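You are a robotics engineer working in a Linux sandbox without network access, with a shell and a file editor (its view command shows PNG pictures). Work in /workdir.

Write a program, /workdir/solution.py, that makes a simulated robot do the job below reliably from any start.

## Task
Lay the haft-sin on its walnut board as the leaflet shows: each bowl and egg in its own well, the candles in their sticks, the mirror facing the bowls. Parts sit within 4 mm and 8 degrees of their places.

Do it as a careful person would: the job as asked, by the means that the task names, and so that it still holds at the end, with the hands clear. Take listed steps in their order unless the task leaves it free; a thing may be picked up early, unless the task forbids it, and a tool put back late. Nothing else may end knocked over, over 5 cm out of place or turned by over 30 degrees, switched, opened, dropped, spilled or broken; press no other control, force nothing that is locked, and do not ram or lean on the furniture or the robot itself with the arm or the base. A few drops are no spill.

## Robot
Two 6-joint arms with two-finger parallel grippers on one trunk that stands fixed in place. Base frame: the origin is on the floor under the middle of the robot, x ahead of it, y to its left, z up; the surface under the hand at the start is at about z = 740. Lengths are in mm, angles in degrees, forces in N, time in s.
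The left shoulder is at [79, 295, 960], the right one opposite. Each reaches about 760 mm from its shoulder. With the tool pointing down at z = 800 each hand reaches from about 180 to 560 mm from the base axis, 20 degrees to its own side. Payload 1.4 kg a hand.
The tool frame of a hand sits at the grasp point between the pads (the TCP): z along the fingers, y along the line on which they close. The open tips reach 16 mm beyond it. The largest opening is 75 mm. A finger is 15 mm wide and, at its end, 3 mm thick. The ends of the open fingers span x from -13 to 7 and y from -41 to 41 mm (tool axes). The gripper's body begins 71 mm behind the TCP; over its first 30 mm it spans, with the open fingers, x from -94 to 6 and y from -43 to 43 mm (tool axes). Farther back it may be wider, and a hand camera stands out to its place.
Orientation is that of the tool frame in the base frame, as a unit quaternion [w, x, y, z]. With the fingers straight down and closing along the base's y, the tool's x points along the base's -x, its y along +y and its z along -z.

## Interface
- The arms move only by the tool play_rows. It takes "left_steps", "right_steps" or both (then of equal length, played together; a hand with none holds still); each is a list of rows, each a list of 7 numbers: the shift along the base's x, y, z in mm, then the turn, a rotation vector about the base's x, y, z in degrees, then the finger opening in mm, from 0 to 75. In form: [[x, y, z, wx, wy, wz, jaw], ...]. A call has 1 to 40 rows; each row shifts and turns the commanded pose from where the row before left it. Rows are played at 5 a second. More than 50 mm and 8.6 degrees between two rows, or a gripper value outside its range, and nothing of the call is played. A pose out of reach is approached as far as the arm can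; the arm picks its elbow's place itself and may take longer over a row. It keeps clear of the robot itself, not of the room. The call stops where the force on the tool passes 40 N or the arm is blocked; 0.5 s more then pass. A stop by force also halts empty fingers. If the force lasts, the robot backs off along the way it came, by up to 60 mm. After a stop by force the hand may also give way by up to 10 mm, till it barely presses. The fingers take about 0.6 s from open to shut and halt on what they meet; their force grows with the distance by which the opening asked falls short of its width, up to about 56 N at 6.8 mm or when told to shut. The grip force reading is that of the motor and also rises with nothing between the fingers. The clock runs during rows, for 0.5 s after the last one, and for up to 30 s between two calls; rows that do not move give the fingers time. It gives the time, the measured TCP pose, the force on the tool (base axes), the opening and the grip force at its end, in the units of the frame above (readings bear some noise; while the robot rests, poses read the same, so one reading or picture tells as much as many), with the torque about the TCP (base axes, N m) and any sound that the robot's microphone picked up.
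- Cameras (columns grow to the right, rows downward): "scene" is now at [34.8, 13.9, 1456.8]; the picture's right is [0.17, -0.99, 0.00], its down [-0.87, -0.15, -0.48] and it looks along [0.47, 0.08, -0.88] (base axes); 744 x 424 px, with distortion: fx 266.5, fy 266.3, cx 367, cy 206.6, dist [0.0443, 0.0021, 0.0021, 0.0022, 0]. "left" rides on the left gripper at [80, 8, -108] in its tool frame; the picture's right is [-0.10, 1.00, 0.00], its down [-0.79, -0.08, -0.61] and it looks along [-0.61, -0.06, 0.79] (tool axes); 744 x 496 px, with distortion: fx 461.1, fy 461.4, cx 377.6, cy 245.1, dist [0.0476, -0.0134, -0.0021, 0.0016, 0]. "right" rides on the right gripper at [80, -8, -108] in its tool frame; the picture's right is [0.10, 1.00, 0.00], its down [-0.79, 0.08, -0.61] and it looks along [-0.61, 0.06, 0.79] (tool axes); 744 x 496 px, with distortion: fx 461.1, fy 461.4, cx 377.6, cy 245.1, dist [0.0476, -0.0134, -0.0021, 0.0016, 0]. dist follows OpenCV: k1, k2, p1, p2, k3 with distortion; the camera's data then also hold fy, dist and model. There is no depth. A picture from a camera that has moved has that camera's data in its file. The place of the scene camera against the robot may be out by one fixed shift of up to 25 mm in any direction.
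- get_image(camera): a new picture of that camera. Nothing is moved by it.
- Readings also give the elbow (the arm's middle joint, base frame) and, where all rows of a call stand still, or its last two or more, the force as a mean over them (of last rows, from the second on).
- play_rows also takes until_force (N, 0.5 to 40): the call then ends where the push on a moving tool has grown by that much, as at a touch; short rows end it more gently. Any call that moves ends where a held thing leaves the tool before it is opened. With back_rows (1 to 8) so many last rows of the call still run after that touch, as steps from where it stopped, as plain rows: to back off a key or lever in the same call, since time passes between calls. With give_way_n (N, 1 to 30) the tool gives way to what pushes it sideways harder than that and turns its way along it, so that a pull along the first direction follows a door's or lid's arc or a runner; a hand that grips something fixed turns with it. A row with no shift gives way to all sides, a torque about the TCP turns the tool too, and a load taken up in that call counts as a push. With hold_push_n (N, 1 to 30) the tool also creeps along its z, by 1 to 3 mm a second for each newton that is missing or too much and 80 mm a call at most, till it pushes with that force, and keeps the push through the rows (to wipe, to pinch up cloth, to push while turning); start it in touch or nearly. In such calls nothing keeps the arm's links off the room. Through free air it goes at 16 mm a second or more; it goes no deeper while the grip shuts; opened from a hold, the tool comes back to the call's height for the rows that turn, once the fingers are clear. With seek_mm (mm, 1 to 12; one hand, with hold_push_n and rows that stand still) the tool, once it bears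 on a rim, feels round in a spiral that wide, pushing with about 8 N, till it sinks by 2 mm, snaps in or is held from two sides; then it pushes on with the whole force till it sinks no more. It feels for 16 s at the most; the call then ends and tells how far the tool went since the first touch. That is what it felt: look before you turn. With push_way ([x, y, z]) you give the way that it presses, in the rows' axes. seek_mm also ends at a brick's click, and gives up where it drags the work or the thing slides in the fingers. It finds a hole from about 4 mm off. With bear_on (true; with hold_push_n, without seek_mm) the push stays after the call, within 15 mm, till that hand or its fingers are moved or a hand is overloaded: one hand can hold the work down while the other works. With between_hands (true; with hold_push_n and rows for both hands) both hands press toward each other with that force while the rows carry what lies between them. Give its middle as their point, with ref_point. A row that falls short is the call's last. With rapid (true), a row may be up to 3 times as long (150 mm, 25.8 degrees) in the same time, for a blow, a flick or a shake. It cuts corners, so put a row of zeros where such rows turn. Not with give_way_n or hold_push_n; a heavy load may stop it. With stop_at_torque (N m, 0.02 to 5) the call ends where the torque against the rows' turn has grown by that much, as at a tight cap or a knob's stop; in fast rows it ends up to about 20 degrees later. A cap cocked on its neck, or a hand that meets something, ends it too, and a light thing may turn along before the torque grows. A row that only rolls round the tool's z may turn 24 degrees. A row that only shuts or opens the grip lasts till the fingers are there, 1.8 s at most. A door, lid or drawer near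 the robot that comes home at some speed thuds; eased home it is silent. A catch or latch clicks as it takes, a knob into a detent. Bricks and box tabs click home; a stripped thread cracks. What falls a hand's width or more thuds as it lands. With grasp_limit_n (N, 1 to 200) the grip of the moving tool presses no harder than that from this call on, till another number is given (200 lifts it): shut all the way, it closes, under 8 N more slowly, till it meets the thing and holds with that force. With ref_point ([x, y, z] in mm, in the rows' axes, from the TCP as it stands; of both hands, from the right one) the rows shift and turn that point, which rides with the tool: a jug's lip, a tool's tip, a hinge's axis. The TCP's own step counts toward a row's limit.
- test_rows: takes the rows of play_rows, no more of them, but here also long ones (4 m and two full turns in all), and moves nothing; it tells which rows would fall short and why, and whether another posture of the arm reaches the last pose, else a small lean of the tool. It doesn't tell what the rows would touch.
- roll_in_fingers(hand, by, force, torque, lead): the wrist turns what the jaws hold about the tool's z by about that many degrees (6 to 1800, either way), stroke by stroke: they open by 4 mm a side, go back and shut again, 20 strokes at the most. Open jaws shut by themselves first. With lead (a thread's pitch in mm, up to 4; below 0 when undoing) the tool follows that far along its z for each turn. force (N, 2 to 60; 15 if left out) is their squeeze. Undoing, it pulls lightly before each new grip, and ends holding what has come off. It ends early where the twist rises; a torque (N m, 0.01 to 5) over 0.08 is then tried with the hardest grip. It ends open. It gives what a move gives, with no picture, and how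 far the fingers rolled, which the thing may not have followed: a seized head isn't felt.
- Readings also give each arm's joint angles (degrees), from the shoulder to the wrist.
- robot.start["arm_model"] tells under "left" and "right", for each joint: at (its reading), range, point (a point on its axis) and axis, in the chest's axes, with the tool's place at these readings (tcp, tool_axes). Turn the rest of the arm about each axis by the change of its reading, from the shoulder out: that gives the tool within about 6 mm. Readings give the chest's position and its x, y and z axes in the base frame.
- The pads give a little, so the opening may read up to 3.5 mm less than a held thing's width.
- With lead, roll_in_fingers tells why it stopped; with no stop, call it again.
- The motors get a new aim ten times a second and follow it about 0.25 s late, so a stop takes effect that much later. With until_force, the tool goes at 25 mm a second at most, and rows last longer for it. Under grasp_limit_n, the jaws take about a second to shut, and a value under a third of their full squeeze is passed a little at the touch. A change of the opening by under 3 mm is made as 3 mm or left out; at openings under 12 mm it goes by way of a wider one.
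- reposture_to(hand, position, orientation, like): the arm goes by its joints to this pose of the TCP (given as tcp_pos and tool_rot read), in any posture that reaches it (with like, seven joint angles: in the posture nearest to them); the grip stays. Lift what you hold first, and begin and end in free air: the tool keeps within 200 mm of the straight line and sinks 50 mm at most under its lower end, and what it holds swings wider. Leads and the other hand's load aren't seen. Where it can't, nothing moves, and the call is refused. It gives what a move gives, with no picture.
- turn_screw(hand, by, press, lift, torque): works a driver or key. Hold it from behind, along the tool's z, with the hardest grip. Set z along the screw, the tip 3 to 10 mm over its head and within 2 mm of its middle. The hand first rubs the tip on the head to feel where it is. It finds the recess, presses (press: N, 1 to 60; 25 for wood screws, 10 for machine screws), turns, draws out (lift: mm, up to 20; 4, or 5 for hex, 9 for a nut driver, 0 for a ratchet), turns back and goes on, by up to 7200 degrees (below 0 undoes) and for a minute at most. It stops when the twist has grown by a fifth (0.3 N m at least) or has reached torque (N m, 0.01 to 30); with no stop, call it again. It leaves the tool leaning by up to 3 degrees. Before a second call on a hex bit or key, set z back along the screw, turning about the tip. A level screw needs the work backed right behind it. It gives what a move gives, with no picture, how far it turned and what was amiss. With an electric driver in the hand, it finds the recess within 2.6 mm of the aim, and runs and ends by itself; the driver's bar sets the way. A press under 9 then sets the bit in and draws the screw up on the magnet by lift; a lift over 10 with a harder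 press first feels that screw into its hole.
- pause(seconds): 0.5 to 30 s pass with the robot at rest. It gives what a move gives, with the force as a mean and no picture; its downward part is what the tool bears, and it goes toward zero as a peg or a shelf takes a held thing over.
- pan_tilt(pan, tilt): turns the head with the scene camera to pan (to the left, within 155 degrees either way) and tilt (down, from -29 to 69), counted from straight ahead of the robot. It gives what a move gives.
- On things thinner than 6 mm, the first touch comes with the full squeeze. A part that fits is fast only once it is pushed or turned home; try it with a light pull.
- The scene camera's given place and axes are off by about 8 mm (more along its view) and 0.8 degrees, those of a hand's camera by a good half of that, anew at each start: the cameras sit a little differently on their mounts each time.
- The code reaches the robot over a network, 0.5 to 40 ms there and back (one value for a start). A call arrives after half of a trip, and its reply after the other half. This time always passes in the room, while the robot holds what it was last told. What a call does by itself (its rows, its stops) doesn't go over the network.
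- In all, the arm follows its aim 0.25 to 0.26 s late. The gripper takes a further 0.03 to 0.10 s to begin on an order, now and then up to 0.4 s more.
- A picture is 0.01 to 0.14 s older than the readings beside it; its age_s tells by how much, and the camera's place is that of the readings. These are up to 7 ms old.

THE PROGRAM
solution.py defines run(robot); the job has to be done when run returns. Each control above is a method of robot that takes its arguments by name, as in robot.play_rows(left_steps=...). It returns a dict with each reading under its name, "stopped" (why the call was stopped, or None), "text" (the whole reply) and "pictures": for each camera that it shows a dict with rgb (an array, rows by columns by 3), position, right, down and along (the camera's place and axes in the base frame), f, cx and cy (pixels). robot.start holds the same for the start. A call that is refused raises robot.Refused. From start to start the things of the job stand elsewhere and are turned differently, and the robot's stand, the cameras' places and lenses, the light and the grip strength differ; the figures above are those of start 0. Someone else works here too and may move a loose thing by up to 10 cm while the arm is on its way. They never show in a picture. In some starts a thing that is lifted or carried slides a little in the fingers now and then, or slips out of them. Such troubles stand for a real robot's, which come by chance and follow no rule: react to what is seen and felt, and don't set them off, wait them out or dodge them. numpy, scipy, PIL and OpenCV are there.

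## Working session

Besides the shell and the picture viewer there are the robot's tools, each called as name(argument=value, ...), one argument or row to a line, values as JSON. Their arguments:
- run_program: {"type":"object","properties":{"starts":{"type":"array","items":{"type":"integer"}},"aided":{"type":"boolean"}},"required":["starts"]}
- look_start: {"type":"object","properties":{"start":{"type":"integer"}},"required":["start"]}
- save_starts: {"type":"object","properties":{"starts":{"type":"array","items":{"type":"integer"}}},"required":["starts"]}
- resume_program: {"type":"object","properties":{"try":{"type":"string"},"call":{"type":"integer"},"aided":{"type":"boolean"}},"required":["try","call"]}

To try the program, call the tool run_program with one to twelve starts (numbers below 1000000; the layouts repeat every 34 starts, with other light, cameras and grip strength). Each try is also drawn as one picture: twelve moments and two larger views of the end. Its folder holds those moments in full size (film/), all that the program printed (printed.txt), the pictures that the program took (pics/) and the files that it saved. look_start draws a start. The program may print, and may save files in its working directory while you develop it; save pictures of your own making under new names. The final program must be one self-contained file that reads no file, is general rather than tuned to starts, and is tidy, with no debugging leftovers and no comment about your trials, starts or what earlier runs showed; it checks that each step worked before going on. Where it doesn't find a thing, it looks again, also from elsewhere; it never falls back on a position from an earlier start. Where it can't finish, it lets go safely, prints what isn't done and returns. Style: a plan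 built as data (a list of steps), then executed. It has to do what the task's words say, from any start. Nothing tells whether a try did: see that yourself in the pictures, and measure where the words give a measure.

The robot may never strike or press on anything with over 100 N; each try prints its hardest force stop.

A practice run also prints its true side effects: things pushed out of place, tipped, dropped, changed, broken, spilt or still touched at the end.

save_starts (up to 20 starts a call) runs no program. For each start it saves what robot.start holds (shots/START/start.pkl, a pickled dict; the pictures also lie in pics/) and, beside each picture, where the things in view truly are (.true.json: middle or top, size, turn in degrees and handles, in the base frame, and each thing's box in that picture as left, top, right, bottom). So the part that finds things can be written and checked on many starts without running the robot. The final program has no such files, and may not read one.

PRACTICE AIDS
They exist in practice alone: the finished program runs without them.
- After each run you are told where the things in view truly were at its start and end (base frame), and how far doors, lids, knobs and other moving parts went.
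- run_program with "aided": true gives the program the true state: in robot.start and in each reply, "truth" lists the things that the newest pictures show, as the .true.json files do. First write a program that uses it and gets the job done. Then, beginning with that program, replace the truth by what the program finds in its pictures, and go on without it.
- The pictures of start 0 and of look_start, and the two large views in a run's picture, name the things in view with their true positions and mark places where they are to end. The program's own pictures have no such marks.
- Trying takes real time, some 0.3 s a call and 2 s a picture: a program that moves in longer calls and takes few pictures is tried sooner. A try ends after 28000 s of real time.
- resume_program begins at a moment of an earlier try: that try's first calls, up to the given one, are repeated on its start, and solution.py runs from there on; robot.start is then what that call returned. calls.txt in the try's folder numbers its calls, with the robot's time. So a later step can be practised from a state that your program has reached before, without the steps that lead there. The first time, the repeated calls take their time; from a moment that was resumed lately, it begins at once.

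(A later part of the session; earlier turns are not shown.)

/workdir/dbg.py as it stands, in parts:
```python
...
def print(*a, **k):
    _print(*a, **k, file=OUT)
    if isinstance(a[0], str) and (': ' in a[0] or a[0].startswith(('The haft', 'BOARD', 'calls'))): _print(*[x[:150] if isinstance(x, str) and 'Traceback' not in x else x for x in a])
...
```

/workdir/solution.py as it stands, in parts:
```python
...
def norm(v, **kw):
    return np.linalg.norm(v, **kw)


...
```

run_program(
  starts=[342,343,344,345,346,347,348,349,350,351,352,353],
)

```text
start 342: the program ran to its end; ended at 1215 s after 937 calls; force stops 0; side effects: none; picture: runs/031_start342/film.png
truly, at the start (base frame, mm): walnut haft-sin board middle [516.0, 101.0, 751.0], turned -90.0 degrees; garlic bowl middle [421.0, 368.0, 772.0], turned -92.0 degrees; sumac bowl middle [508.0, 485.0, 764.0], turned -92.0 degrees; coin bowl middle [593.0, 364.0, 766.0], turned 80.0 degrees; oleaster bowl middle [424.0, 454.0, 768.0], turned -92.0 degrees; apple bowl middle [501.0, 330.0, 779.0], turned -92.0 degrees; sprout bowl middle [588.0, 447.0, 774.0], turned -92.0 degrees; pudding bowl middle [505.0, 408.0, 762.0], turned -92.0 degrees; pink painted egg ornament middle [436.0, -272.0, 776.0], turned -91.0 degrees; brass candlestick middle [516.0, -145.0, 778.0], turned -91.0 degrees; red candle middle [596.0, -145.0, 786.0], turned -91.0 degrees; yellow painted egg ornament middle [438.0, -172.0, 776.0], turned -91.0 degrees; brass candlestick middle [499.0, -288.0, 778.0], turned 168.0 degrees; red candle middle [593.0, -305.0, 786.0], turned -91.0 degrees; brass mirror foot middle [515.0, -223.0, 756.0], turned -91.0 degrees; arched mirror middle [608.0, -225.0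, 801.0], turned -91.0 degrees
truly, at the end (base frame, mm): walnut haft-sin board middle [516.0, 101.0, 751.0], turned -90.0 degrees; garlic bowl middle [443.0, 220.0, 782.0], turned -134.0 degrees; sumac bowl middle [443.0, 141.0, 774.0], turned -146.0 degrees; coin bowl middle [443.0, 61.0, 776.0], turned 44.0 degrees; oleaster bowl middle [444.0, -18.0, 778.0], turned -154.0 degrees; apple bowl middle [520.0, 181.0, 789.0], turned -127.0 degrees; sprout bowl middle [519.0, 101.0, 784.0], turned -93.0 degrees; pudding bowl middle [520.0, 22.0, 772.0], turned 174.0 degrees; pink painted egg ornament middle [519.0, 244.0, 786.0], turned 32.0 degrees; brass candlestick middle [594.0, 213.0, 788.0], turned -57.0 degrees; red candle middle [594.0, 213.0, 848.0], turned -62.0 degrees; yellow painted egg ornament middle [520.0, -41.0, 786.0], turned -51.0 degrees; brass candlestick middle [595.0, -10.0, 788.0], turned -166.0 degrees; red candle middle [596.0, -10.0, 849.0], turned -75.0 degrees; brass mirror foot middle [597.0, 102.0, 766.0], turned -90.0 degrees; arched mirror middle [597.0, 103.0, 819.0], turned -90.0 degrees
foot: the right arm was stopped: stopped in row 7 (right hand): the held thing left the tool; the commanded pose is now the measured one; trying again
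The haft-sin is laid.

start 343: the program ran to its end; ended at 981 s after 781 calls; force stops 0; side effects: none; picture: runs/031_start343/film.png
truly, at the start (base frame, mm): walnut haft-sin board middle [475.0, 99.0, 751.0], turned -92.0 degrees; garlic bowl middle [371.0, 372.0, 772.0], turned -92.0 degrees; sumac bowl middle [458.0, 490.0, 764.0], turned -92.0 degrees; coin bowl middle [535.0, 365.0, 766.0], turned -92.0 degrees; oleaster bowl middle [374.0, 458.0, 768.0], turned -92.0 degrees; apple bowl middle [452.0, 334.0, 779.0], turned -92.0 degrees; sprout bowl middle [557.0, 478.0, 774.0], turned -72.0 degrees; pudding bowl middle [455.0, 412.0, 762.0], turned -92.0 degrees; pink painted egg ornament middle [370.0, -272.0, 776.0], turned -93.0 degrees; brass candlestick middle [453.0, -148.0, 778.0], turned -93.0 degrees; red candle middle [533.0, -149.0, 786.0], turned -93.0 degrees; yellow painted egg ornament middle [374.0, -172.0, 776.0], turned -93.0 degrees; brass candlestick middle [477.0, -303.0, 778.0], turned 109.0 degrees; red candle middle [526.0, -309.0, 786.0], turned -93.0 degrees; brass mirror foot middle [450.0, -226.0, 756.0], turned -93.0 degrees; arched mirror middle [543.0, -230.0, 801.0], turned -93.0 degrees
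truly, at the end (base frame, mm): walnut haft-sin board middle [476.0, 99.0, 751.0], turned -92.0 degrees; garlic bowl middle [407.0, 222.0, 782.0], turned -108.0 degrees; sumac bowl middle [405.0, 141.0, 774.0], turned -152.0 degrees; coin bowl middle [401.0, 62.0, 776.0], turned -155.0 degrees; oleaster bowl middle [399.0, -18.0, 778.0], turned -162.0 degrees; apple bowl middle [482.0, 180.0, 789.0], turned -133.0 degrees; sprout bowl middle [479.0, 99.0, 784.0], turned -87.0 degrees; pudding bowl middle [476.0, 20.0, 772.0], turned 168.0 degrees; pink painted egg ornament middle [485.0, 243.0, 786.0], turned -97.0 degrees; brass candlestick middle [558.0, 209.0, 788.0], turned -54.0 degrees; red candle middle [558.0, 209.0, 848.0], turned -59.0 degrees; yellow painted egg ornament middle [474.0, -44.0, 786.0], turned -96.0 degrees; brass candlestick middle [549.0, -15.0, 788.0], turned 139.0 degrees; red candle middle [549.0, -15.0, 849.0], turned -62.0 degrees; brass mirror foot middle [558.0, 97.0, 766.0], turned -92.0 degrees; arched mirror middle [558.0, 97.0, 819.0], turned -93.0 degrees
The haft-sin is laid.

start 344: the program ran to its end; ended at 1110 s after 863 calls; force stops 0; side effects: none; picture: runs/031_start344/film.png
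truly, at the start (base frame, mm): walnut haft-sin board middle [502.0, 88.0, 751.0], turned -87.0 degrees; garlic bowl middle [455.0, 366.0, 772.0], turned -91.0 degrees; sumac bowl middle [539.0, 485.0, 764.0], turned -91.0 degrees; coin bowl middle [619.0, 363.0, 766.0], turned -91.0 degrees; oleaster bowl middle [456.0, 452.0, 768.0], turned -91.0 degrees; apple bowl middle [536.0, 329.0, 779.0], turned -91.0 degrees; sprout bowl middle [643.0, 476.0, 774.0], turned -172.0 degrees; pudding bowl middle [538.0, 407.0, 762.0], turned -91.0 degrees; pink painted egg ornament middle [437.0, -275.0, 776.0], turned -90.0 degrees; brass candlestick middle [516.0, -148.0, 778.0], turned -90.0 degrees; red candle middle [596.0, -147.0, 786.0], turned -90.0 degrees; yellow painted egg ornament middle [438.0, -175.0, 776.0], turned -90.0 degrees; brass candlestick middle [515.0, -304.0, 778.0], turned -90.0 degrees; red candle middle [595.0, -307.0, 786.0], turned -90.0 degrees; brass mirror foot middle [516.0, -226.0, 756.0], turned -90.0 degrees; arched mirror middle [609.0, -227.0, 801.0], turned -90.0 degrees
truly, at the end (base frame, mm): walnut haft-sin board middle [503.0, 88.0, 751.0], turned -87.0 degrees; garlic bowl middle [424.0, 205.0, 782.0], turned -106.0 degrees; sumac bowl middle [428.0, 124.0, 774.0], turned -149.0 degrees; coin bowl middle [433.0, 44.0, 776.0], turned -133.0 degrees; oleaster bowl middle [436.0, -35.0, 778.0], turned -154.0 degrees; apple bowl middle [502.0, 168.0, 789.0], turned -121.0 degrees; sprout bowl middle [507.0, 88.0, 784.0], turned -175.0 degrees; pudding bowl middle [510.0, 9.0, 772.0], turned -177.0 degrees; pink painted egg ornament middle [499.0, 230.0, 786.0], turned -67.0 degrees; brass candlestick middle [576.0, 204.0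, 788.0], turned -56.0 degrees; red candle middle [576.0, 204.0, 849.0], turned -62.0 degrees; yellow painted egg ornament middle [514.0, -53.0, 786.0], turned -50.0 degrees; brass candlestick middle [587.0, -19.0, 788.0], turned -62.0 degrees; red candle middle [588.0, -19.0, 849.0], turned -72.0 degrees; brass mirror foot middle [585.0, 93.0, 766.0], turned -87.0 degrees; arched mirror middle [585.0, 94.0, 819.0], turned -87.0 degrees
The haft-sin is laid.

start 345: the program ran to its end; ended at 1106 s after 898 calls; force stops 0; side effects: none; picture: runs/031_start345/film.png
truly, at the start (base frame, mm): walnut haft-sin board middle [472.0, 84.0, 751.0], turned -89.0 degrees; garlic bowl middle [397.0, 381.0, 772.0], turned -95.0 degrees; sumac bowl middle [489.0, 495.0, 764.0], turned -95.0 degrees; coin bowl middle [552.0, 347.0, 766.0], turned 16.0 degrees; oleaster bowl middle [404.0, 466.0, 768.0], turned -95.0 degrees; apple bowl middle [476.0, 339.0, 779.0], turned -95.0 degrees; sprout bowl middle [590.0, 485.0, 774.0], turned 71.0 degrees; pudding bowl middle [482.0, 417.0, 762.0], turned -95.0 degrees; pink painted egg ornament middle [387.0, -275.0, 776.0], turned -90.0 degrees; brass candlestick middle [465.0, -147.0, 778.0], turned -90.0 degrees; red candle middle [545.0, -145.0, 786.0], turned -90.0 degrees; yellow painted egg ornament middle [387.0, -175.0, 776.0], turned -90.0 degrees; brass candlestick middle [465.0, -303.0, 778.0], turned -90.0 degrees; red candle middle [545.0, -305.0, 786.0], turned -90.0 degrees; brass mirror foot middle [488.0, -209.0, 756.0], turned 145.0 degrees; arched mirror middle [558.0, -225.0, 801.0], turned -90.0 degrees
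truly, at the end (base frame, mm): walnut haft-sin board middle [472.0, 84.0, 751.0], turned -89.0 degrees; garlic bowl middle [397.0, 203.0, 782.0], turned -144.0 degrees; sumac bowl middle [399.0, 123.0, 774.0], turned -157.0 degrees; coin bowl middle [400.0, 42.0, 776.0], turned -35.0 degrees; oleaster bowl middle [402.0, -37.0, 778.0], turned -167.0 degrees; apple bowl middle [475.0, 164.0, 789.0], turned -128.0 degrees; sprout bowl middle [476.0, 83.0, 784.0], turned 55.0 degrees; pudding bowl middle [477.0, 5.0, 772.0], turned 174.0 degrees; pink painted egg ornament middle [474.0, 227.0, 786.0], turned -77.0 degrees; brass candlestick middle [548.0, 198.0, 788.0], turned -53.0 degrees; red candle middle [548.0, 198.0, 848.0], turned -62.0 degrees; yellow painted egg ornament middle [479.0, -58.0, 786.0], turned -85.0 degrees; brass candlestick middle [552.0, -26.0, 788.0], turned -61.0 degrees; red candle middle [553.0, -25.0, 849.0], turned -51.0 degrees; brass mirror foot middle [555.0, 87.0, 766.0], turned -89.0 degrees; arched mirror middle [555.0, 87.0, 819.0], turned -90.0 degrees
The haft-sin is laid.

start 346: the program ran to its end; ended at 1042 s after 819 calls; force stops 0; side effects: none; picture: runs/031_start346/film.png
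truly, at the start (base frame, mm): walnut haft-sin board middle [456.0, -10.0, 751.0], turned -91.0 degrees; garlic bowl middle [373.0, 264.0, 772.0], turned -92.0 degrees; sumac bowl middle [459.0, 382.0, 764.0], turned -92.0 degrees; coin bowl middle [537.0, 258.0, 766.0], turned -92.0 degrees; oleaster bowl middle [376.0, 350.0, 768.0], turned -92.0 degrees; apple bowl middle [454.0, 226.0, 779.0], turned -92.0 degrees; sprout bowl middle [550.0, 377.0, 774.0], turned 31.0 degrees; pudding bowl middle [457.0, 304.0, 762.0], turned -92.0 degrees; pink painted egg ornament middle [387.0, -375.0, 776.0], turned -90.0 degrees; brass candlestick middle [465.0, -247.0, 778.0], turned -90.0 degrees; red candle middle [545.0, -245.0, 786.0], turned -90.0 degrees; yellow painted egg ornament middle [387.0, -275.0, 776.0], turned -90.0 degrees; brass candlestick middle [456.0, -397.0, 778.0], turned 87.0 degrees; red candle middle [545.0, -405.0, 786.0], turned -90.0 degrees; brass mirror foot middle [489.0, -338.0, 756.0], turned -167.0 degrees; arched mirror middle [558.0, -325.0, 801.0], turned -90.0 degrees
truly, at the end (base frame, mm): walnut haft-sin board middle [457.0, -10.0, 751.0], turned -91.0 degrees; garlic bowl middle [386.0, 111.0, 782.0], turned -125.0 degrees; sumac bowl middle [385.0, 31.0, 774.0], turned -149.0 degrees; coin bowl middle [385.0, -49.0, 776.0], turned -133.0 degrees; oleaster bowl middle [382.0, -128.0, 778.0], turned -154.0 degrees; apple bowl middle [461.0, 71.0, 789.0], turned -37.0 degrees; sprout bowl middle [461.0, -10.0, 784.0], turned 25.0 degrees; pudding bowl middle [459.0, -89.0, 772.0], turned 174.0 degrees; pink painted egg ornament middle [462.0, 133.0, 786.0], turned -11.0 degrees; brass candlestick middle [535.0, 101.0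, 788.0], turned -58.0 degrees; red candle middle [536.0, 101.0, 849.0], turned -37.0 degrees; yellow painted egg ornament middle [457.0, -153.0, 786.0], turned -54.0 degrees; brass candlestick middle [533.0, -123.0, 788.0], turned 124.0 degrees; red candle middle [533.0, -123.0, 849.0], turned -67.0 degrees; brass mirror foot middle [539.0, -10.0, 766.0], turned -91.0 degrees; arched mirror middle [538.0, -10.0, 819.0], turned -91.0 degrees
The haft-sin is laid.

start 347: the program ran to its end; ended at 1101 s after 890 calls; force stops 0; side effects: none; picture: runs/031_start347/film.png
truly, at the start (base frame, mm): walnut haft-sin board middle [415.0, 48.0, 751.0], turned -89.0 degrees; garlic bowl middle [316.0, 329.0, 772.0], turned -94.0 degrees; sumac bowl middle [406.0, 444.0, 764.0], turned -94.0 degrees; coin bowl middle [479.0, 318.0, 766.0], turned -94.0 degrees; oleaster bowl middle [322.0, 414.0, 768.0], turned -94.0 degrees; apple bowl middle [395.0, 288.0, 779.0], turned -94.0 degrees; sprout bowl middle [508.0, 395.0, 774.0], turned 19.0 degrees; pudding bowl middle [400.0, 366.0, 762.0], turned -94.0 degrees; pink painted egg ornament middle [308.0, -315.0, 776.0], turned -96.0 degrees; brass candlestick middle [399.0, -196.0, 778.0], turned -96.0 degrees; red candle middle [479.0, -202.0, 786.0], turned -96.0 degrees; yellow painted egg ornament middle [319.0, -215.0, 776.0], turned -96.0 degrees; brass candlestick middle [409.0, -368.0, 778.0], turned 87.0 degrees; red candle middle [462.0, -361.0, 786.0], turned -96.0 degrees; brass mirror foot middle [391.0, -273.0, 756.0], turned -96.0 degrees; arched mirror middle [484.0, -283.0, 801.0], turned -96.0 degrees
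truly, at the end (base frame, mm): walnut haft-sin board middle [415.0, 48.0, 751.0], turned -89.0 degrees; garlic bowl middle [340.0, 166.0, 782.0], turned -154.0 degrees; sumac bowl middle [341.0, 87.0, 774.0], turned -162.0 degrees; coin bowl middle [343.0, 7.0, 776.0], turned -141.0 degrees; oleaster bowl middle [343.0, -73.0, 778.0], turned -168.0 degrees; apple bowl middle [417.0, 128.0, 789.0], turned -136.0 degrees; sprout bowl middle [418.0, 49.0, 784.0], turned 13.0 degrees; pudding bowl middle [421.0, -31.0, 772.0], turned 174.0 degrees; pink painted egg ornament middle [417.0, 191.0, 786.0], turned -58.0 degrees; brass candlestick middle [492.0, 161.0, 788.0], turned -58.0 degrees; red candle middle [493.0, 161.0, 849.0], turned -64.0 degrees; yellow painted egg ornament middle [422.0, -95.0, 786.0], turned -61.0 degrees; brass candlestick middle [493.0, -64.0, 788.0], turned 127.0 degrees; red candle middle [494.0, -64.0, 849.0], turned -58.0 degrees; brass mirror foot middle [498.0, 50.0, 766.0], turned -89.0 degrees; arched mirror middle [498.0, 50.0, 819.0], turned -90.0 degrees
The haft-sin is laid.

start 348: the program ran to its end; ended at 983 s after 770 calls; force stops 0; side effects: none; picture: runs/031_start348/film.png
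truly, at the start (base frame, mm): walnut haft-sin board middle [359.0, -14.0, 751.0], turned -91.0 degrees; garlic bowl middle [286.0, 275.0, 772.0], turned -93.0 degrees; sumac bowl middle [375.0, 391.0, 764.0], turned -93.0 degrees; coin bowl middle [466.0, 264.0, 766.0], turned -97.0 degrees; oleaster bowl middle [291.0, 361.0, 768.0], turned -93.0 degrees; apple bowl middle [366.0, 236.0, 779.0], turned -93.0 degrees; sprout bowl middle [455.0, 351.0, 774.0], turned -93.0 degrees; pudding bowl middle [371.0, 313.0, 762.0], turned -93.0 degrees; pink painted egg ornament middle [288.0, -380.0, 776.0], turned -88.0 degrees; brass candlestick middle [362.0, -249.0, 778.0], turned -88.0 degrees; red candle middle [442.0, -244.0, 786.0], turned -88.0 degrees; yellow painted egg ornament middle [285.0, -280.0, 776.0], turned -88.0 degrees; brass candlestick middle [347.0, -396.0, 778.0], turned 100.0 degrees; red candle middle [447.0, -404.0, 786.0], turned -88.0 degrees; brass mirror foot middle [364.0, -327.0, 756.0], turned -88.0 degrees; arched mirror middle [457.0, -324.0, 801.0], turned -88.0 degrees
truly, at the end (base frame, mm): walnut haft-sin board middle [360.0, -14.0, 751.0], turned -91.0 degrees; garlic bowl middle [290.0, 108.0, 782.0], turned -95.0 degrees; sumac bowl middle [288.0, 28.0, 774.0], turned -156.0 degrees; coin bowl middle [287.0, -53.0, 776.0], turned -147.0 degrees; oleaster bowl middle [284.0, -131.0, 778.0], turned 163.0 degrees; apple bowl middle [365.0, 66.0, 789.0], turned -48.0 degrees; sprout bowl middle [363.0, -14.0, 784.0], turned -95.0 degrees; pudding bowl middle [363.0, -94.0, 772.0], turned 174.0 degrees; pink painted egg ornament middle [367.0, 129.0, 786.0], turned 25.0 degrees; brass candlestick middle [440.0, 96.0, 788.0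], turned -52.0 degrees; red candle middle [440.0, 96.0, 849.0], turned -51.0 degrees; yellow painted egg ornament middle [359.0, -157.0, 786.0], turned -98.0 degrees; brass candlestick middle [434.0, -128.0, 788.0], turned 141.0 degrees; red candle middle [434.0, -128.0, 849.0], turned -71.0 degrees; brass mirror foot middle [442.0, -15.0, 766.0], turned -91.0 degrees; arched mirror middle [442.0, -15.0, 819.0], turned -91.0 degrees
The haft-sin is laid.

start 349: the program ran to its end; ended at 1067 s after 831 calls; force stops 0; side effects: none; picture: runs/031_start349/film.png
truly, at the start (base frame, mm): walnut haft-sin board middle [504.0, 37.0, 751.0], turned -88.0 degrees; garlic bowl middle [425.0, 325.0, 772.0], turned -92.0 degrees; sumac bowl middle [512.0, 443.0, 764.0], turned -92.0 degrees; oleaster bowl middle [429.0, 411.0, 768.0], turned -92.0 degrees; apple bowl middle [506.0, 287.0, 779.0], turned -92.0 degrees; sprout bowl middle [593.0, 405.0, 774.0], turned -92.0 degrees; pudding bowl middle [509.0, 365.0, 762.0], turned -92.0 degrees; pink painted egg ornament middle [437.0, -325.0, 776.0], turned -90.0 degrees; brass candlestick middle [515.0, -197.0, 778.0], turned -90.0 degrees; red candle middle [595.0, -195.0, 786.0], turned -90.0 degrees; yellow painted egg ornament middle [437.0, -225.0, 776.0], turned -90.0 degrees; brass candlestick middle [520.0, -363.0, 778.0], turned -90.0 degrees; red candle middle [595.0, -355.0, 786.0], turned -90.0 degrees; brass mirror foot middle [526.0, -252.0, 756.0], turned 11.0 degrees; arched mirror middle [608.0, -275.0, 801.0], turned -90.0 degrees; cream bowl tray middle [509.0, 365.0, 745.0], turned -92.0 degrees
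truly, at the end (base frame, mm): walnut haft-sin board middle [504.0, 37.0, 751.0], turned -88.0 degrees; garlic bowl middle [428.0, 154.0, 782.0], turned -127.0 degrees; sumac bowl middle [430.0, 75.0, 774.0], turned -149.0 degrees; coin bowl middle [433.0, -4.0, 776.0], turned -142.0 degrees; oleaster bowl middle [435.0, -85.0, 778.0], turned -153.0 degrees; apple bowl middle [505.0, 118.0, 789.0], turned -132.0 degrees; sprout bowl middle [507.0, 38.0, 784.0], turned -91.0 degrees; pudding bowl middle [510.0, -42.0, 772.0], turned -116.0 degrees; pink painted egg ornament middle [504.0, 180.0, 786.0], turned -68.0 degrees; brass candlestick middle [579.0, 151.0, 788.0], turned -59.0 degrees; red candle middle [586.0, -71.0, 849.0], turned -78.0 degrees; yellow painted egg ornament middle [512.0, -106.0, 786.0], turned -49.0 degrees; brass candlestick middle [585.0, -72.0, 788.0], turned -60.0 degrees; red candle middle [579.0, 151.0, 848.0], turned -64.0 degrees; brass mirror foot middle [587.0, 41.0, 766.0], turned 92.0 degrees; arched mirror middle [587.0, 42.0, 819.0], turned -89.0 degrees
The haft-sin is laid.

start 350: the program ran to its end; ended at 1016 s after 829 calls; force stops 0; side effects: none; picture: runs/031_start350/film.png
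truly, at the start (base frame, mm): walnut haft-sin board middle [421.0, 0.0, 751.0], turned -89.0 degrees; garlic bowl middle [338.0, 276.0, 772.0], turned -94.0 degrees; sumac bowl middle [427.0, 391.0, 764.0], turned -94.0 degrees; coin bowl middle [501.0, 265.0, 766.0], turned -94.0 degrees; oleaster bowl middle [343.0, 361.0, 768.0], turned -94.0 degrees; apple bowl middle [417.0, 235.0, 779.0], turned -94.0 degrees; sprout bowl middle [507.0, 351.0, 774.0], turned -94.0 degrees; pudding bowl middle [422.0, 313.0, 762.0], turned -94.0 degrees; pink painted egg ornament middle [345.0, -371.0, 776.0], turned -93.0 degrees; brass candlestick middle [430.0, -248.0, 778.0], turned -93.0 degrees; red candle middle [510.0, -251.0, 786.0], turned -93.0 degrees; yellow painted egg ornament middle [350.0, -271.0, 776.0], turned -93.0 degrees; brass candlestick middle [421.0, -404.0, 778.0], turned -93.0 degrees; red candle middle [501.0, -410.0, 786.0], turned -93.0 degrees; brass mirror foot middle [425.0, -326.0, 756.0], turned -93.0 degrees; arched mirror middle [518.0, -331.0, 801.0], turned -93.0 degrees
truly, at the end (base frame, mm): walnut haft-sin board middle [422.0, 0.0, 751.0], turned -89.0 degrees; garlic bowl middle [346.0, 118.0, 782.0], turned -130.0 degrees; sumac bowl middle [348.0, 39.0, 774.0], turned -148.0 degrees; coin bowl middle [350.0, -41.0, 776.0], turned -138.0 degrees; oleaster bowl middle [351.0, -121.0, 778.0], turned -160.0 degrees; apple bowl middle [423.0, 81.0, 789.0], turned -44.0 degrees; sprout bowl middle [425.0, 1.0, 784.0], turned -99.0 degrees; pudding bowl middle [427.0, -79.0, 772.0], turned -110.0 degrees; pink painted egg ornament middle [422.0, 143.0, 786.0], turned 8.0 degrees; brass candlestick middle [501.0, -110.0, 788.0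], turned -79.0 degrees; red candle middle [498.0, 115.0, 849.0], turned -36.0 degrees; yellow painted egg ornament middle [429.0, -142.0, 786.0], turned -66.0 degrees; brass candlestick middle [497.0, 115.0, 788.0], turned -36.0 degrees; red candle middle [501.0, -110.0, 849.0], turned -68.0 degrees; brass mirror foot middle [504.0, 3.0, 766.0], turned -89.0 degrees; arched mirror middle [504.0, 3.0, 819.0], turned -89.0 degrees
The haft-sin is laid.

start 351: the program ran to its end; ended at 959 s after 748 calls; force stops 0; side effects: none; picture: runs/031_start351/film.png
truly, at the start (base frame, mm): walnut haft-sin board middle [400.0, 43.0, 751.0], turned -94.0 degrees; garlic bowl middle [315.0, 330.0, 772.0], turned -96.0 degrees; sumac bowl middle [410.0, 442.0, 764.0], turned -96.0 degrees; coin bowl middle [478.0, 312.0, 766.0], turned -96.0 degrees; oleaster bowl middle [324.0, 416.0, 768.0], turned -96.0 degrees; apple bowl middle [393.0, 287.0, 779.0], turned -96.0 degrees; sprout bowl middle [488.0, 398.0, 774.0], turned -96.0 degrees; pudding bowl middle [401.0, 364.0, 762.0], turned -96.0 degrees; pink painted egg ornament middle [337.0, -325.0, 776.0], turned -90.0 degrees; brass candlestick middle [415.0, -197.0, 778.0], turned -90.0 degrees; red candle middle [495.0, -195.0, 786.0], turned -90.0 degrees; yellow painted egg ornament middle [337.0, -225.0, 776.0], turned -90.0 degrees; brass candlestick middle [415.0, -353.0, 778.0], turned -90.0 degrees; red candle middle [495.0, -355.0, 786.0], turned -90.0 degrees; brass mirror foot middle [415.0, -275.0, 756.0], turned -90.0 degrees; arched mirror middle [508.0, -275.0, 801.0], turned -90.0 degrees
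truly, at the end (base frame, mm): walnut haft-sin board middle [400.0, 43.0, 751.0], turned -94.0 degrees; garlic bowl middle [336.0, 168.0, 782.0], turned -157.0 degrees; sumac bowl middle [331.0, 88.0, 774.0], turned -164.0 degrees; coin bowl middle [325.0, 9.0, 776.0], turned -154.0 degrees; oleaster bowl middle [320.0, -70.0, 778.0], turned -172.0 degrees; apple bowl middle [409.0, 123.0, 789.0], turned -130.0 degrees; sprout bowl middle [404.0, 43.0, 784.0], turned -103.0 degrees; pudding bowl middle [399.0, -37.0, 772.0], turned 171.0 degrees; pink painted egg ornament middle [414.0, 186.0, 786.0], turned 18.0 degrees; brass candlestick middle [486.0, 149.0, 788.0], turned -55.0 degrees; red candle middle [471.0, -74.0, 849.0], turned -65.0 degrees; yellow painted egg ornament middle [395.0, -100.0, 786.0], turned -76.0 degrees; brass candlestick middle [470.0, -74.0, 788.0], turned -52.0 degrees; red candle middle [487.0, 150.0, 849.0], turned -57.0 degrees; brass mirror foot middle [483.0, 39.0, 766.0], turned -94.0 degrees; arched mirror middle [483.0, 39.0, 819.0], turned -94.0 degrees
The haft-sin is laid.

start 352: the program ran to its end; ended at 1027 s after 826 calls; force stops 0; side effects: none; picture: runs/031_start352/film.png
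truly, at the start (base frame, mm): walnut haft-sin board middle [438.0, 43.0, 751.0], turned -90.0 degrees; garlic bowl middle [363.0, 315.0, 772.0], turned -91.0 degrees; sumac bowl middle [447.0, 435.0, 764.0], turned -91.0 degrees; coin bowl middle [527.0, 313.0, 766.0], turned -91.0 degrees; oleaster bowl middle [364.0, 401.0, 768.0], turned -91.0 degrees; apple bowl middle [445.0, 279.0, 779.0], turned -91.0 degrees; sprout bowl middle [544.0, 423.0, 774.0], turned 104.0 degrees; pudding bowl middle [446.0, 357.0, 762.0], turned -91.0 degrees; pink painted egg ornament middle [372.0, -319.0, 776.0], turned -95.0 degrees; brass candlestick middle [461.0, -198.0, 778.0], turned -95.0 degrees; red candle middle [541.0, -204.0, 786.0], turned -95.0 degrees; yellow painted egg ornament middle [381.0, -219.0, 776.0], turned -95.0 degrees; brass candlestick middle [447.0, -354.0, 778.0], turned -95.0 degrees; red candle middle [526.0, -363.0, 786.0], turned -95.0 degrees; brass mirror foot middle [454.0, -276.0, 756.0], turned -95.0 degrees; arched mirror middle [547.0, -285.0, 801.0], turned -95.0 degrees
truly, at the end (base frame, mm): walnut haft-sin board middle [438.0, 43.0, 751.0], turned -90.0 degrees; garlic bowl middle [366.0, 162.0, 782.0], turned -127.0 degrees; sumac bowl middle [365.0, 83.0, 774.0], turned -155.0 degrees; coin bowl middle [367.0, 2.0, 776.0], turned -146.0 degrees; oleaster bowl middle [366.0, -77.0, 778.0], turned -159.0 degrees; apple bowl middle [442.0, 124.0, 789.0], turned -53.0 degrees; sprout bowl middle [441.0, 43.0, 784.0], turned 96.0 degrees; pudding bowl middle [442.0, -36.0, 772.0], turned 170.0 degrees; pink painted egg ornament middle [442.0, 186.0, 786.0], turned -61.0 degrees; brass candlestick middle [517.0, 154.0, 788.0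], turned -62.0 degrees; red candle middle [516.0, -69.0, 849.0], turned -59.0 degrees; yellow painted egg ornament middle [443.0, -99.0, 786.0], turned -62.0 degrees; brass candlestick middle [516.0, -69.0, 788.0], turned -61.0 degrees; red candle middle [517.0, 155.0, 849.0], turned -61.0 degrees; brass mirror foot middle [521.0, 44.0, 766.0], turned -90.0 degrees; arched mirror middle [522.0, 44.0, 819.0], turned -91.0 degrees
The haft-sin is laid.

start 353: the program ran to its end; ended at 1081 s after 857 calls; force stops 0; side effects: none; picture: runs/031_start353/film.png
truly, at the start (base frame, mm): walnut haft-sin board middle [511.0, -60.0, 751.0], turned -90.0 degrees; garlic bowl middle [406.0, 224.0, 772.0], turned -94.0 degrees; sumac bowl middle [497.0, 338.0, 764.0], turned -94.0 degrees; coin bowl middle [570.0, 211.0, 766.0], turned -94.0 degrees; oleaster bowl middle [412.0, 309.0, 768.0], turned -94.0 degrees; apple bowl middle [485.0, 183.0, 779.0], turned -94.0 degrees; sprout bowl middle [601.0, 343.0, 774.0], turned -52.0 degrees; pudding bowl middle [491.0, 260.0, 762.0], turned -94.0 degrees; pink painted egg ornament middle [434.0, -425.0, 776.0], turned -89.0 degrees; brass candlestick middle [509.0, -295.0, 778.0], turned -89.0 degrees; red candle middle [589.0, -291.0, 786.0], turned -89.0 degrees; yellow painted egg ornament middle [431.0, -325.0, 776.0], turned -89.0 degrees; brass candlestick middle [513.0, -451.0, 778.0], turned -89.0 degrees; red candle middle [593.0, -451.0, 786.0], turned -89.0 degrees; brass mirror foot middle [507.0, -357.0, 756.0], turned 11.0 degrees; arched mirror middle [604.0, -371.0, 801.0], turned -89.0 degrees
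truly, at the end (base frame, mm): walnut haft-sin board middle [511.0, -60.0, 751.0], turned -90.0 degrees; garlic bowl middle [438.0, 60.0, 782.0], turned -123.0 degrees; sumac bowl middle [438.0, -20.0, 774.0], turned -138.0 degrees; coin bowl middle [440.0, -101.0, 776.0], turned -130.0 degrees; oleaster bowl middle [440.0, -179.0, 778.0], turned -146.0 degrees; apple bowl middle [514.0, 20.0, 789.0], turned -50.0 degrees; sprout bowl middle [514.0, -60.0, 784.0], turned -33.0 degrees; pudding bowl middle [516.0, -140.0, 772.0], turned -104.0 degrees; pink painted egg ornament middle [515.0, 83.0, 786.0], turned -52.0 degrees; brass candlestick middle [588.0, 52.0, 788.0], turned -56.0 degrees; red candle middle [589.0, 53.0, 849.0], turned -56.0 degrees; yellow painted egg ornament middle [515.0, -202.0, 786.0], turned -32.0 degrees; brass candlestick middle [589.0, -171.0, 788.0], turned -58.0 degrees; red candle middle [588.0, -171.0, 849.0], turned -65.0 degrees; brass mirror foot middle [594.0, -58.0, 766.0], turned 90.0 degrees; arched mirror middle [595.0, -58.0, 819.0], turned -90.0 degrees
The haft-sin is laid.
```

```bash
cd /workdir && cmp solution.py runs/031_start353/solution.py && echo "same file as tried" && cat runs/031_start342/printed.txt && grep -il "thud" runs/031_*/calls.txt; cat > ends.py <<'E'
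import numpy as np
# true end positions as reported: board x,y,turn | garlic sumac coins senjed apple sprouts samanu pink stickL candleL yellow stickR candleR foot mirror | foot turn, mirror turn
E={342:"516 101 -90 443 220 443 141 443 61 444 -18 520 181 519 101 520 22 519 244 594 213 594 213 520 -41 595 -10 596 -10 597 102 597 103 -90 -90",
343:"476 99 -92 407 222 405 141 401 62 399 -18 482 180 479 99 476 20 485 243 558 209 558 209 474 -44 549 -15 549 -15 558 97 558 97 -92 -93",
344:"503 88 -87 424 205 428 124 433 44 436 -35 502 168 507 88 510 9 499 230 576 204 576 204 514 -53 587 -19 588 -19 585 93 585 94 -87 -87",
345:"472 84 -89 397 203 399 123 400 42 402 -37 475 164 476 83 477 5 474 227 548 198 548 198 479 -58 552 -26 553 -25 555 87 555 87 -89 -90",
346:"457 -10 -91 386 111 385 31 385 -49 382 -128 461 71 461 -10 459 -89 462 133 535 101 536 101 457 -153 533 -123 533 -123 539 -10 538 -10 -91 -91",
347:"415 48 -89 340 166 341 87 343 7 343 -73 417 128 418 49 421 -31 417 191 492 161 493 161 422 -95 493 -64 494 -64 498 50 498 50 -89 -90",
348:"360 -14 -91 290 108 288 28 287 -53 284 -131 365 66 363 -14 363 -94 367 129 440 96 440 96 359 -157 434 -128 434 -128 442 -15 442 -15 -91 -91",
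349:"504 37 -88 428 154 430 75 433 -4 435 -85 505 118 507 38 510 -42 504 180 579 151 579 151 512 -106 585 -72 586 -71 587 41 587 42 92 -89",
350:"422 0 -89 346 118 348 39 350 -41 351 -121 423 81 425 1 427 -79 422 143 497 115 498 115 429 -142 501 -110 501 -110 504 3 504 3 -89 -89",
351:"400 43 -94 336 168 331 88 325 9 320 -70 409 123 404 43 399 -37 414 186 486 149 487 150 395 -100 470 -74 471 -74 483 39 483 39 -94 -94",
352:"438 43 -90 366 162 365 83 367 2 366 -77 442 124 441 43 442 -36 442 186 517 154 517 155 443 -99 516 -69 516 -69 521 44 522 44 -90 -91",
353:"511 -60 -90 438 60 438 -20 440 -101 440 -179 514 20 514 -60 516 -140 515 83 588 52 589 53 515 -202 589 -171 588 -171 594 -58 595 -58 90 -90"}
W=np.array([(-72,120),(-72,40),(-72,-40),(-72,-120),(4,80),(4,0),(4,-80),(4,143),(78,112),(78,112),(4,-143),(78,-112),(78,-112),(82,0),(82,0)])
for s,t in E.items():
    v=np.array(t.split(),float);a=np.radians(v[2]+90);R=np.array([[np.cos(a),-np.sin(a)],[np.sin(a),np.cos(a)]])
    e=np.linalg.norm((v[3:-2].reshape(-1,2)-v[:2])@R-W,axis=1)
    print(s,'worst',e.max().round(1),'mm, part',e.argmax(),'mean',e.mean().round(1),'foot turn',(v[-2]-v[2]+90)%180-90,'mirror turn',v[-1]-v[2])
E
python ends.py
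```

```text
same file as tried
foot: the right arm was stopped: stopped in row 7 (right hand): the held thing left the tool; the commanded pose is now the measured one; trying again
The haft-sin is laid.
342 worst 2.2 mm, part 12 mean 1.0 foot turn 0.0 mirror turn 0.0
343 worst 1.7 mm, part 2 mean 1.1 foot turn 0.0 mirror turn -1.0
344 worst 1.7 mm, part 14 mean 1.1 foot turn 0.0 mirror turn 0.0
345 worst 1.9 mm, part 12 mean 1.0 foot turn 0.0 mirror turn -1.0
346 worst 2.0 mm, part 8 mean 1.1 foot turn 0.0 mirror turn 0.0
347 worst 2.4 mm, part 11 mean 1.3 foot turn 0.0 mirror turn -1.0
348 worst 2.6 mm, part 3 mean 1.1 foot turn 0.0 mirror turn 0.0
349 worst 2.4 mm, part 14 mean 1.2 foot turn 0.0 mirror turn -1.0
350 worst 2.0 mm, part 0 mean 1.4 foot turn 0.0 mirror turn 0.0
351 worst 2.1 mm, part 13 mean 0.9 foot turn 0.0 mirror turn 0.0
352 worst 2.2 mm, part 14 mean 0.9 foot turn 0.0 mirror turn -1.0
353 worst 2.8 mm, part 14 mean 1.2 foot turn 0.0 mirror turn 0.0
```

View /workdir/runs/031_start342/film.png

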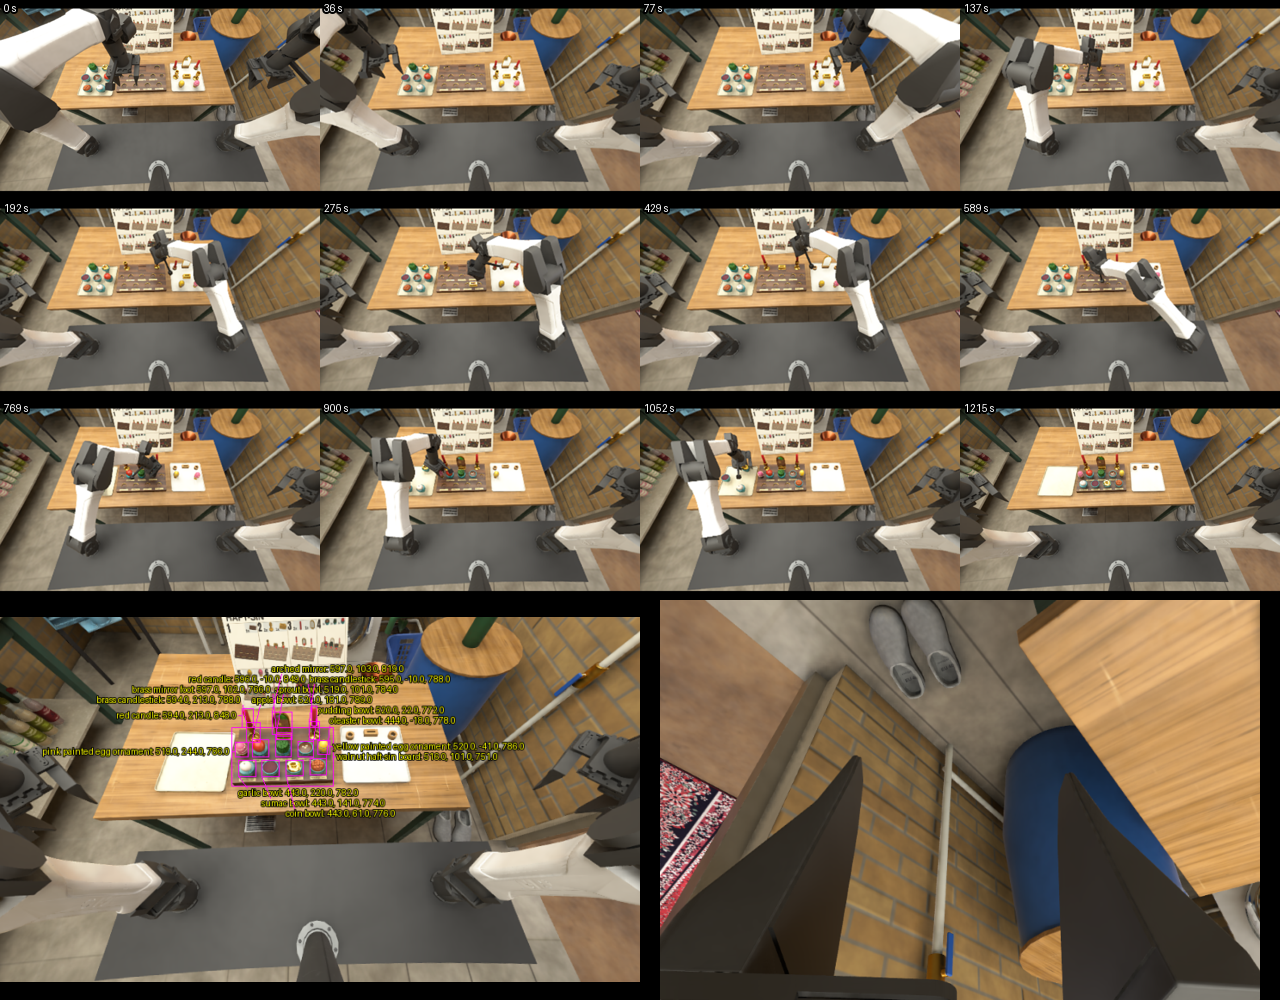

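```bash
cd /workdir && wc -l solution.py && python3 -m py_compile solution.py && echo compiled && grep -nE "open\(|pickle|np\.load|imread|imwrite|truth|\.save\(" solution.py | head; ls -la --time-style=full-iso solution.py; ls -d runs/031_* | wc -l; ls -ld --time-style=full-iso runs/031_start342
```

```text
2128 solution.py
compiled
-rw-r--r-- 1 agent agent 112127 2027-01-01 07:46:25.316409834 +0000 solution.py
12
drwxr-xr-x 4 agent agent 4096 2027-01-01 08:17:24.812488264 +0000 runs/031_start342
```

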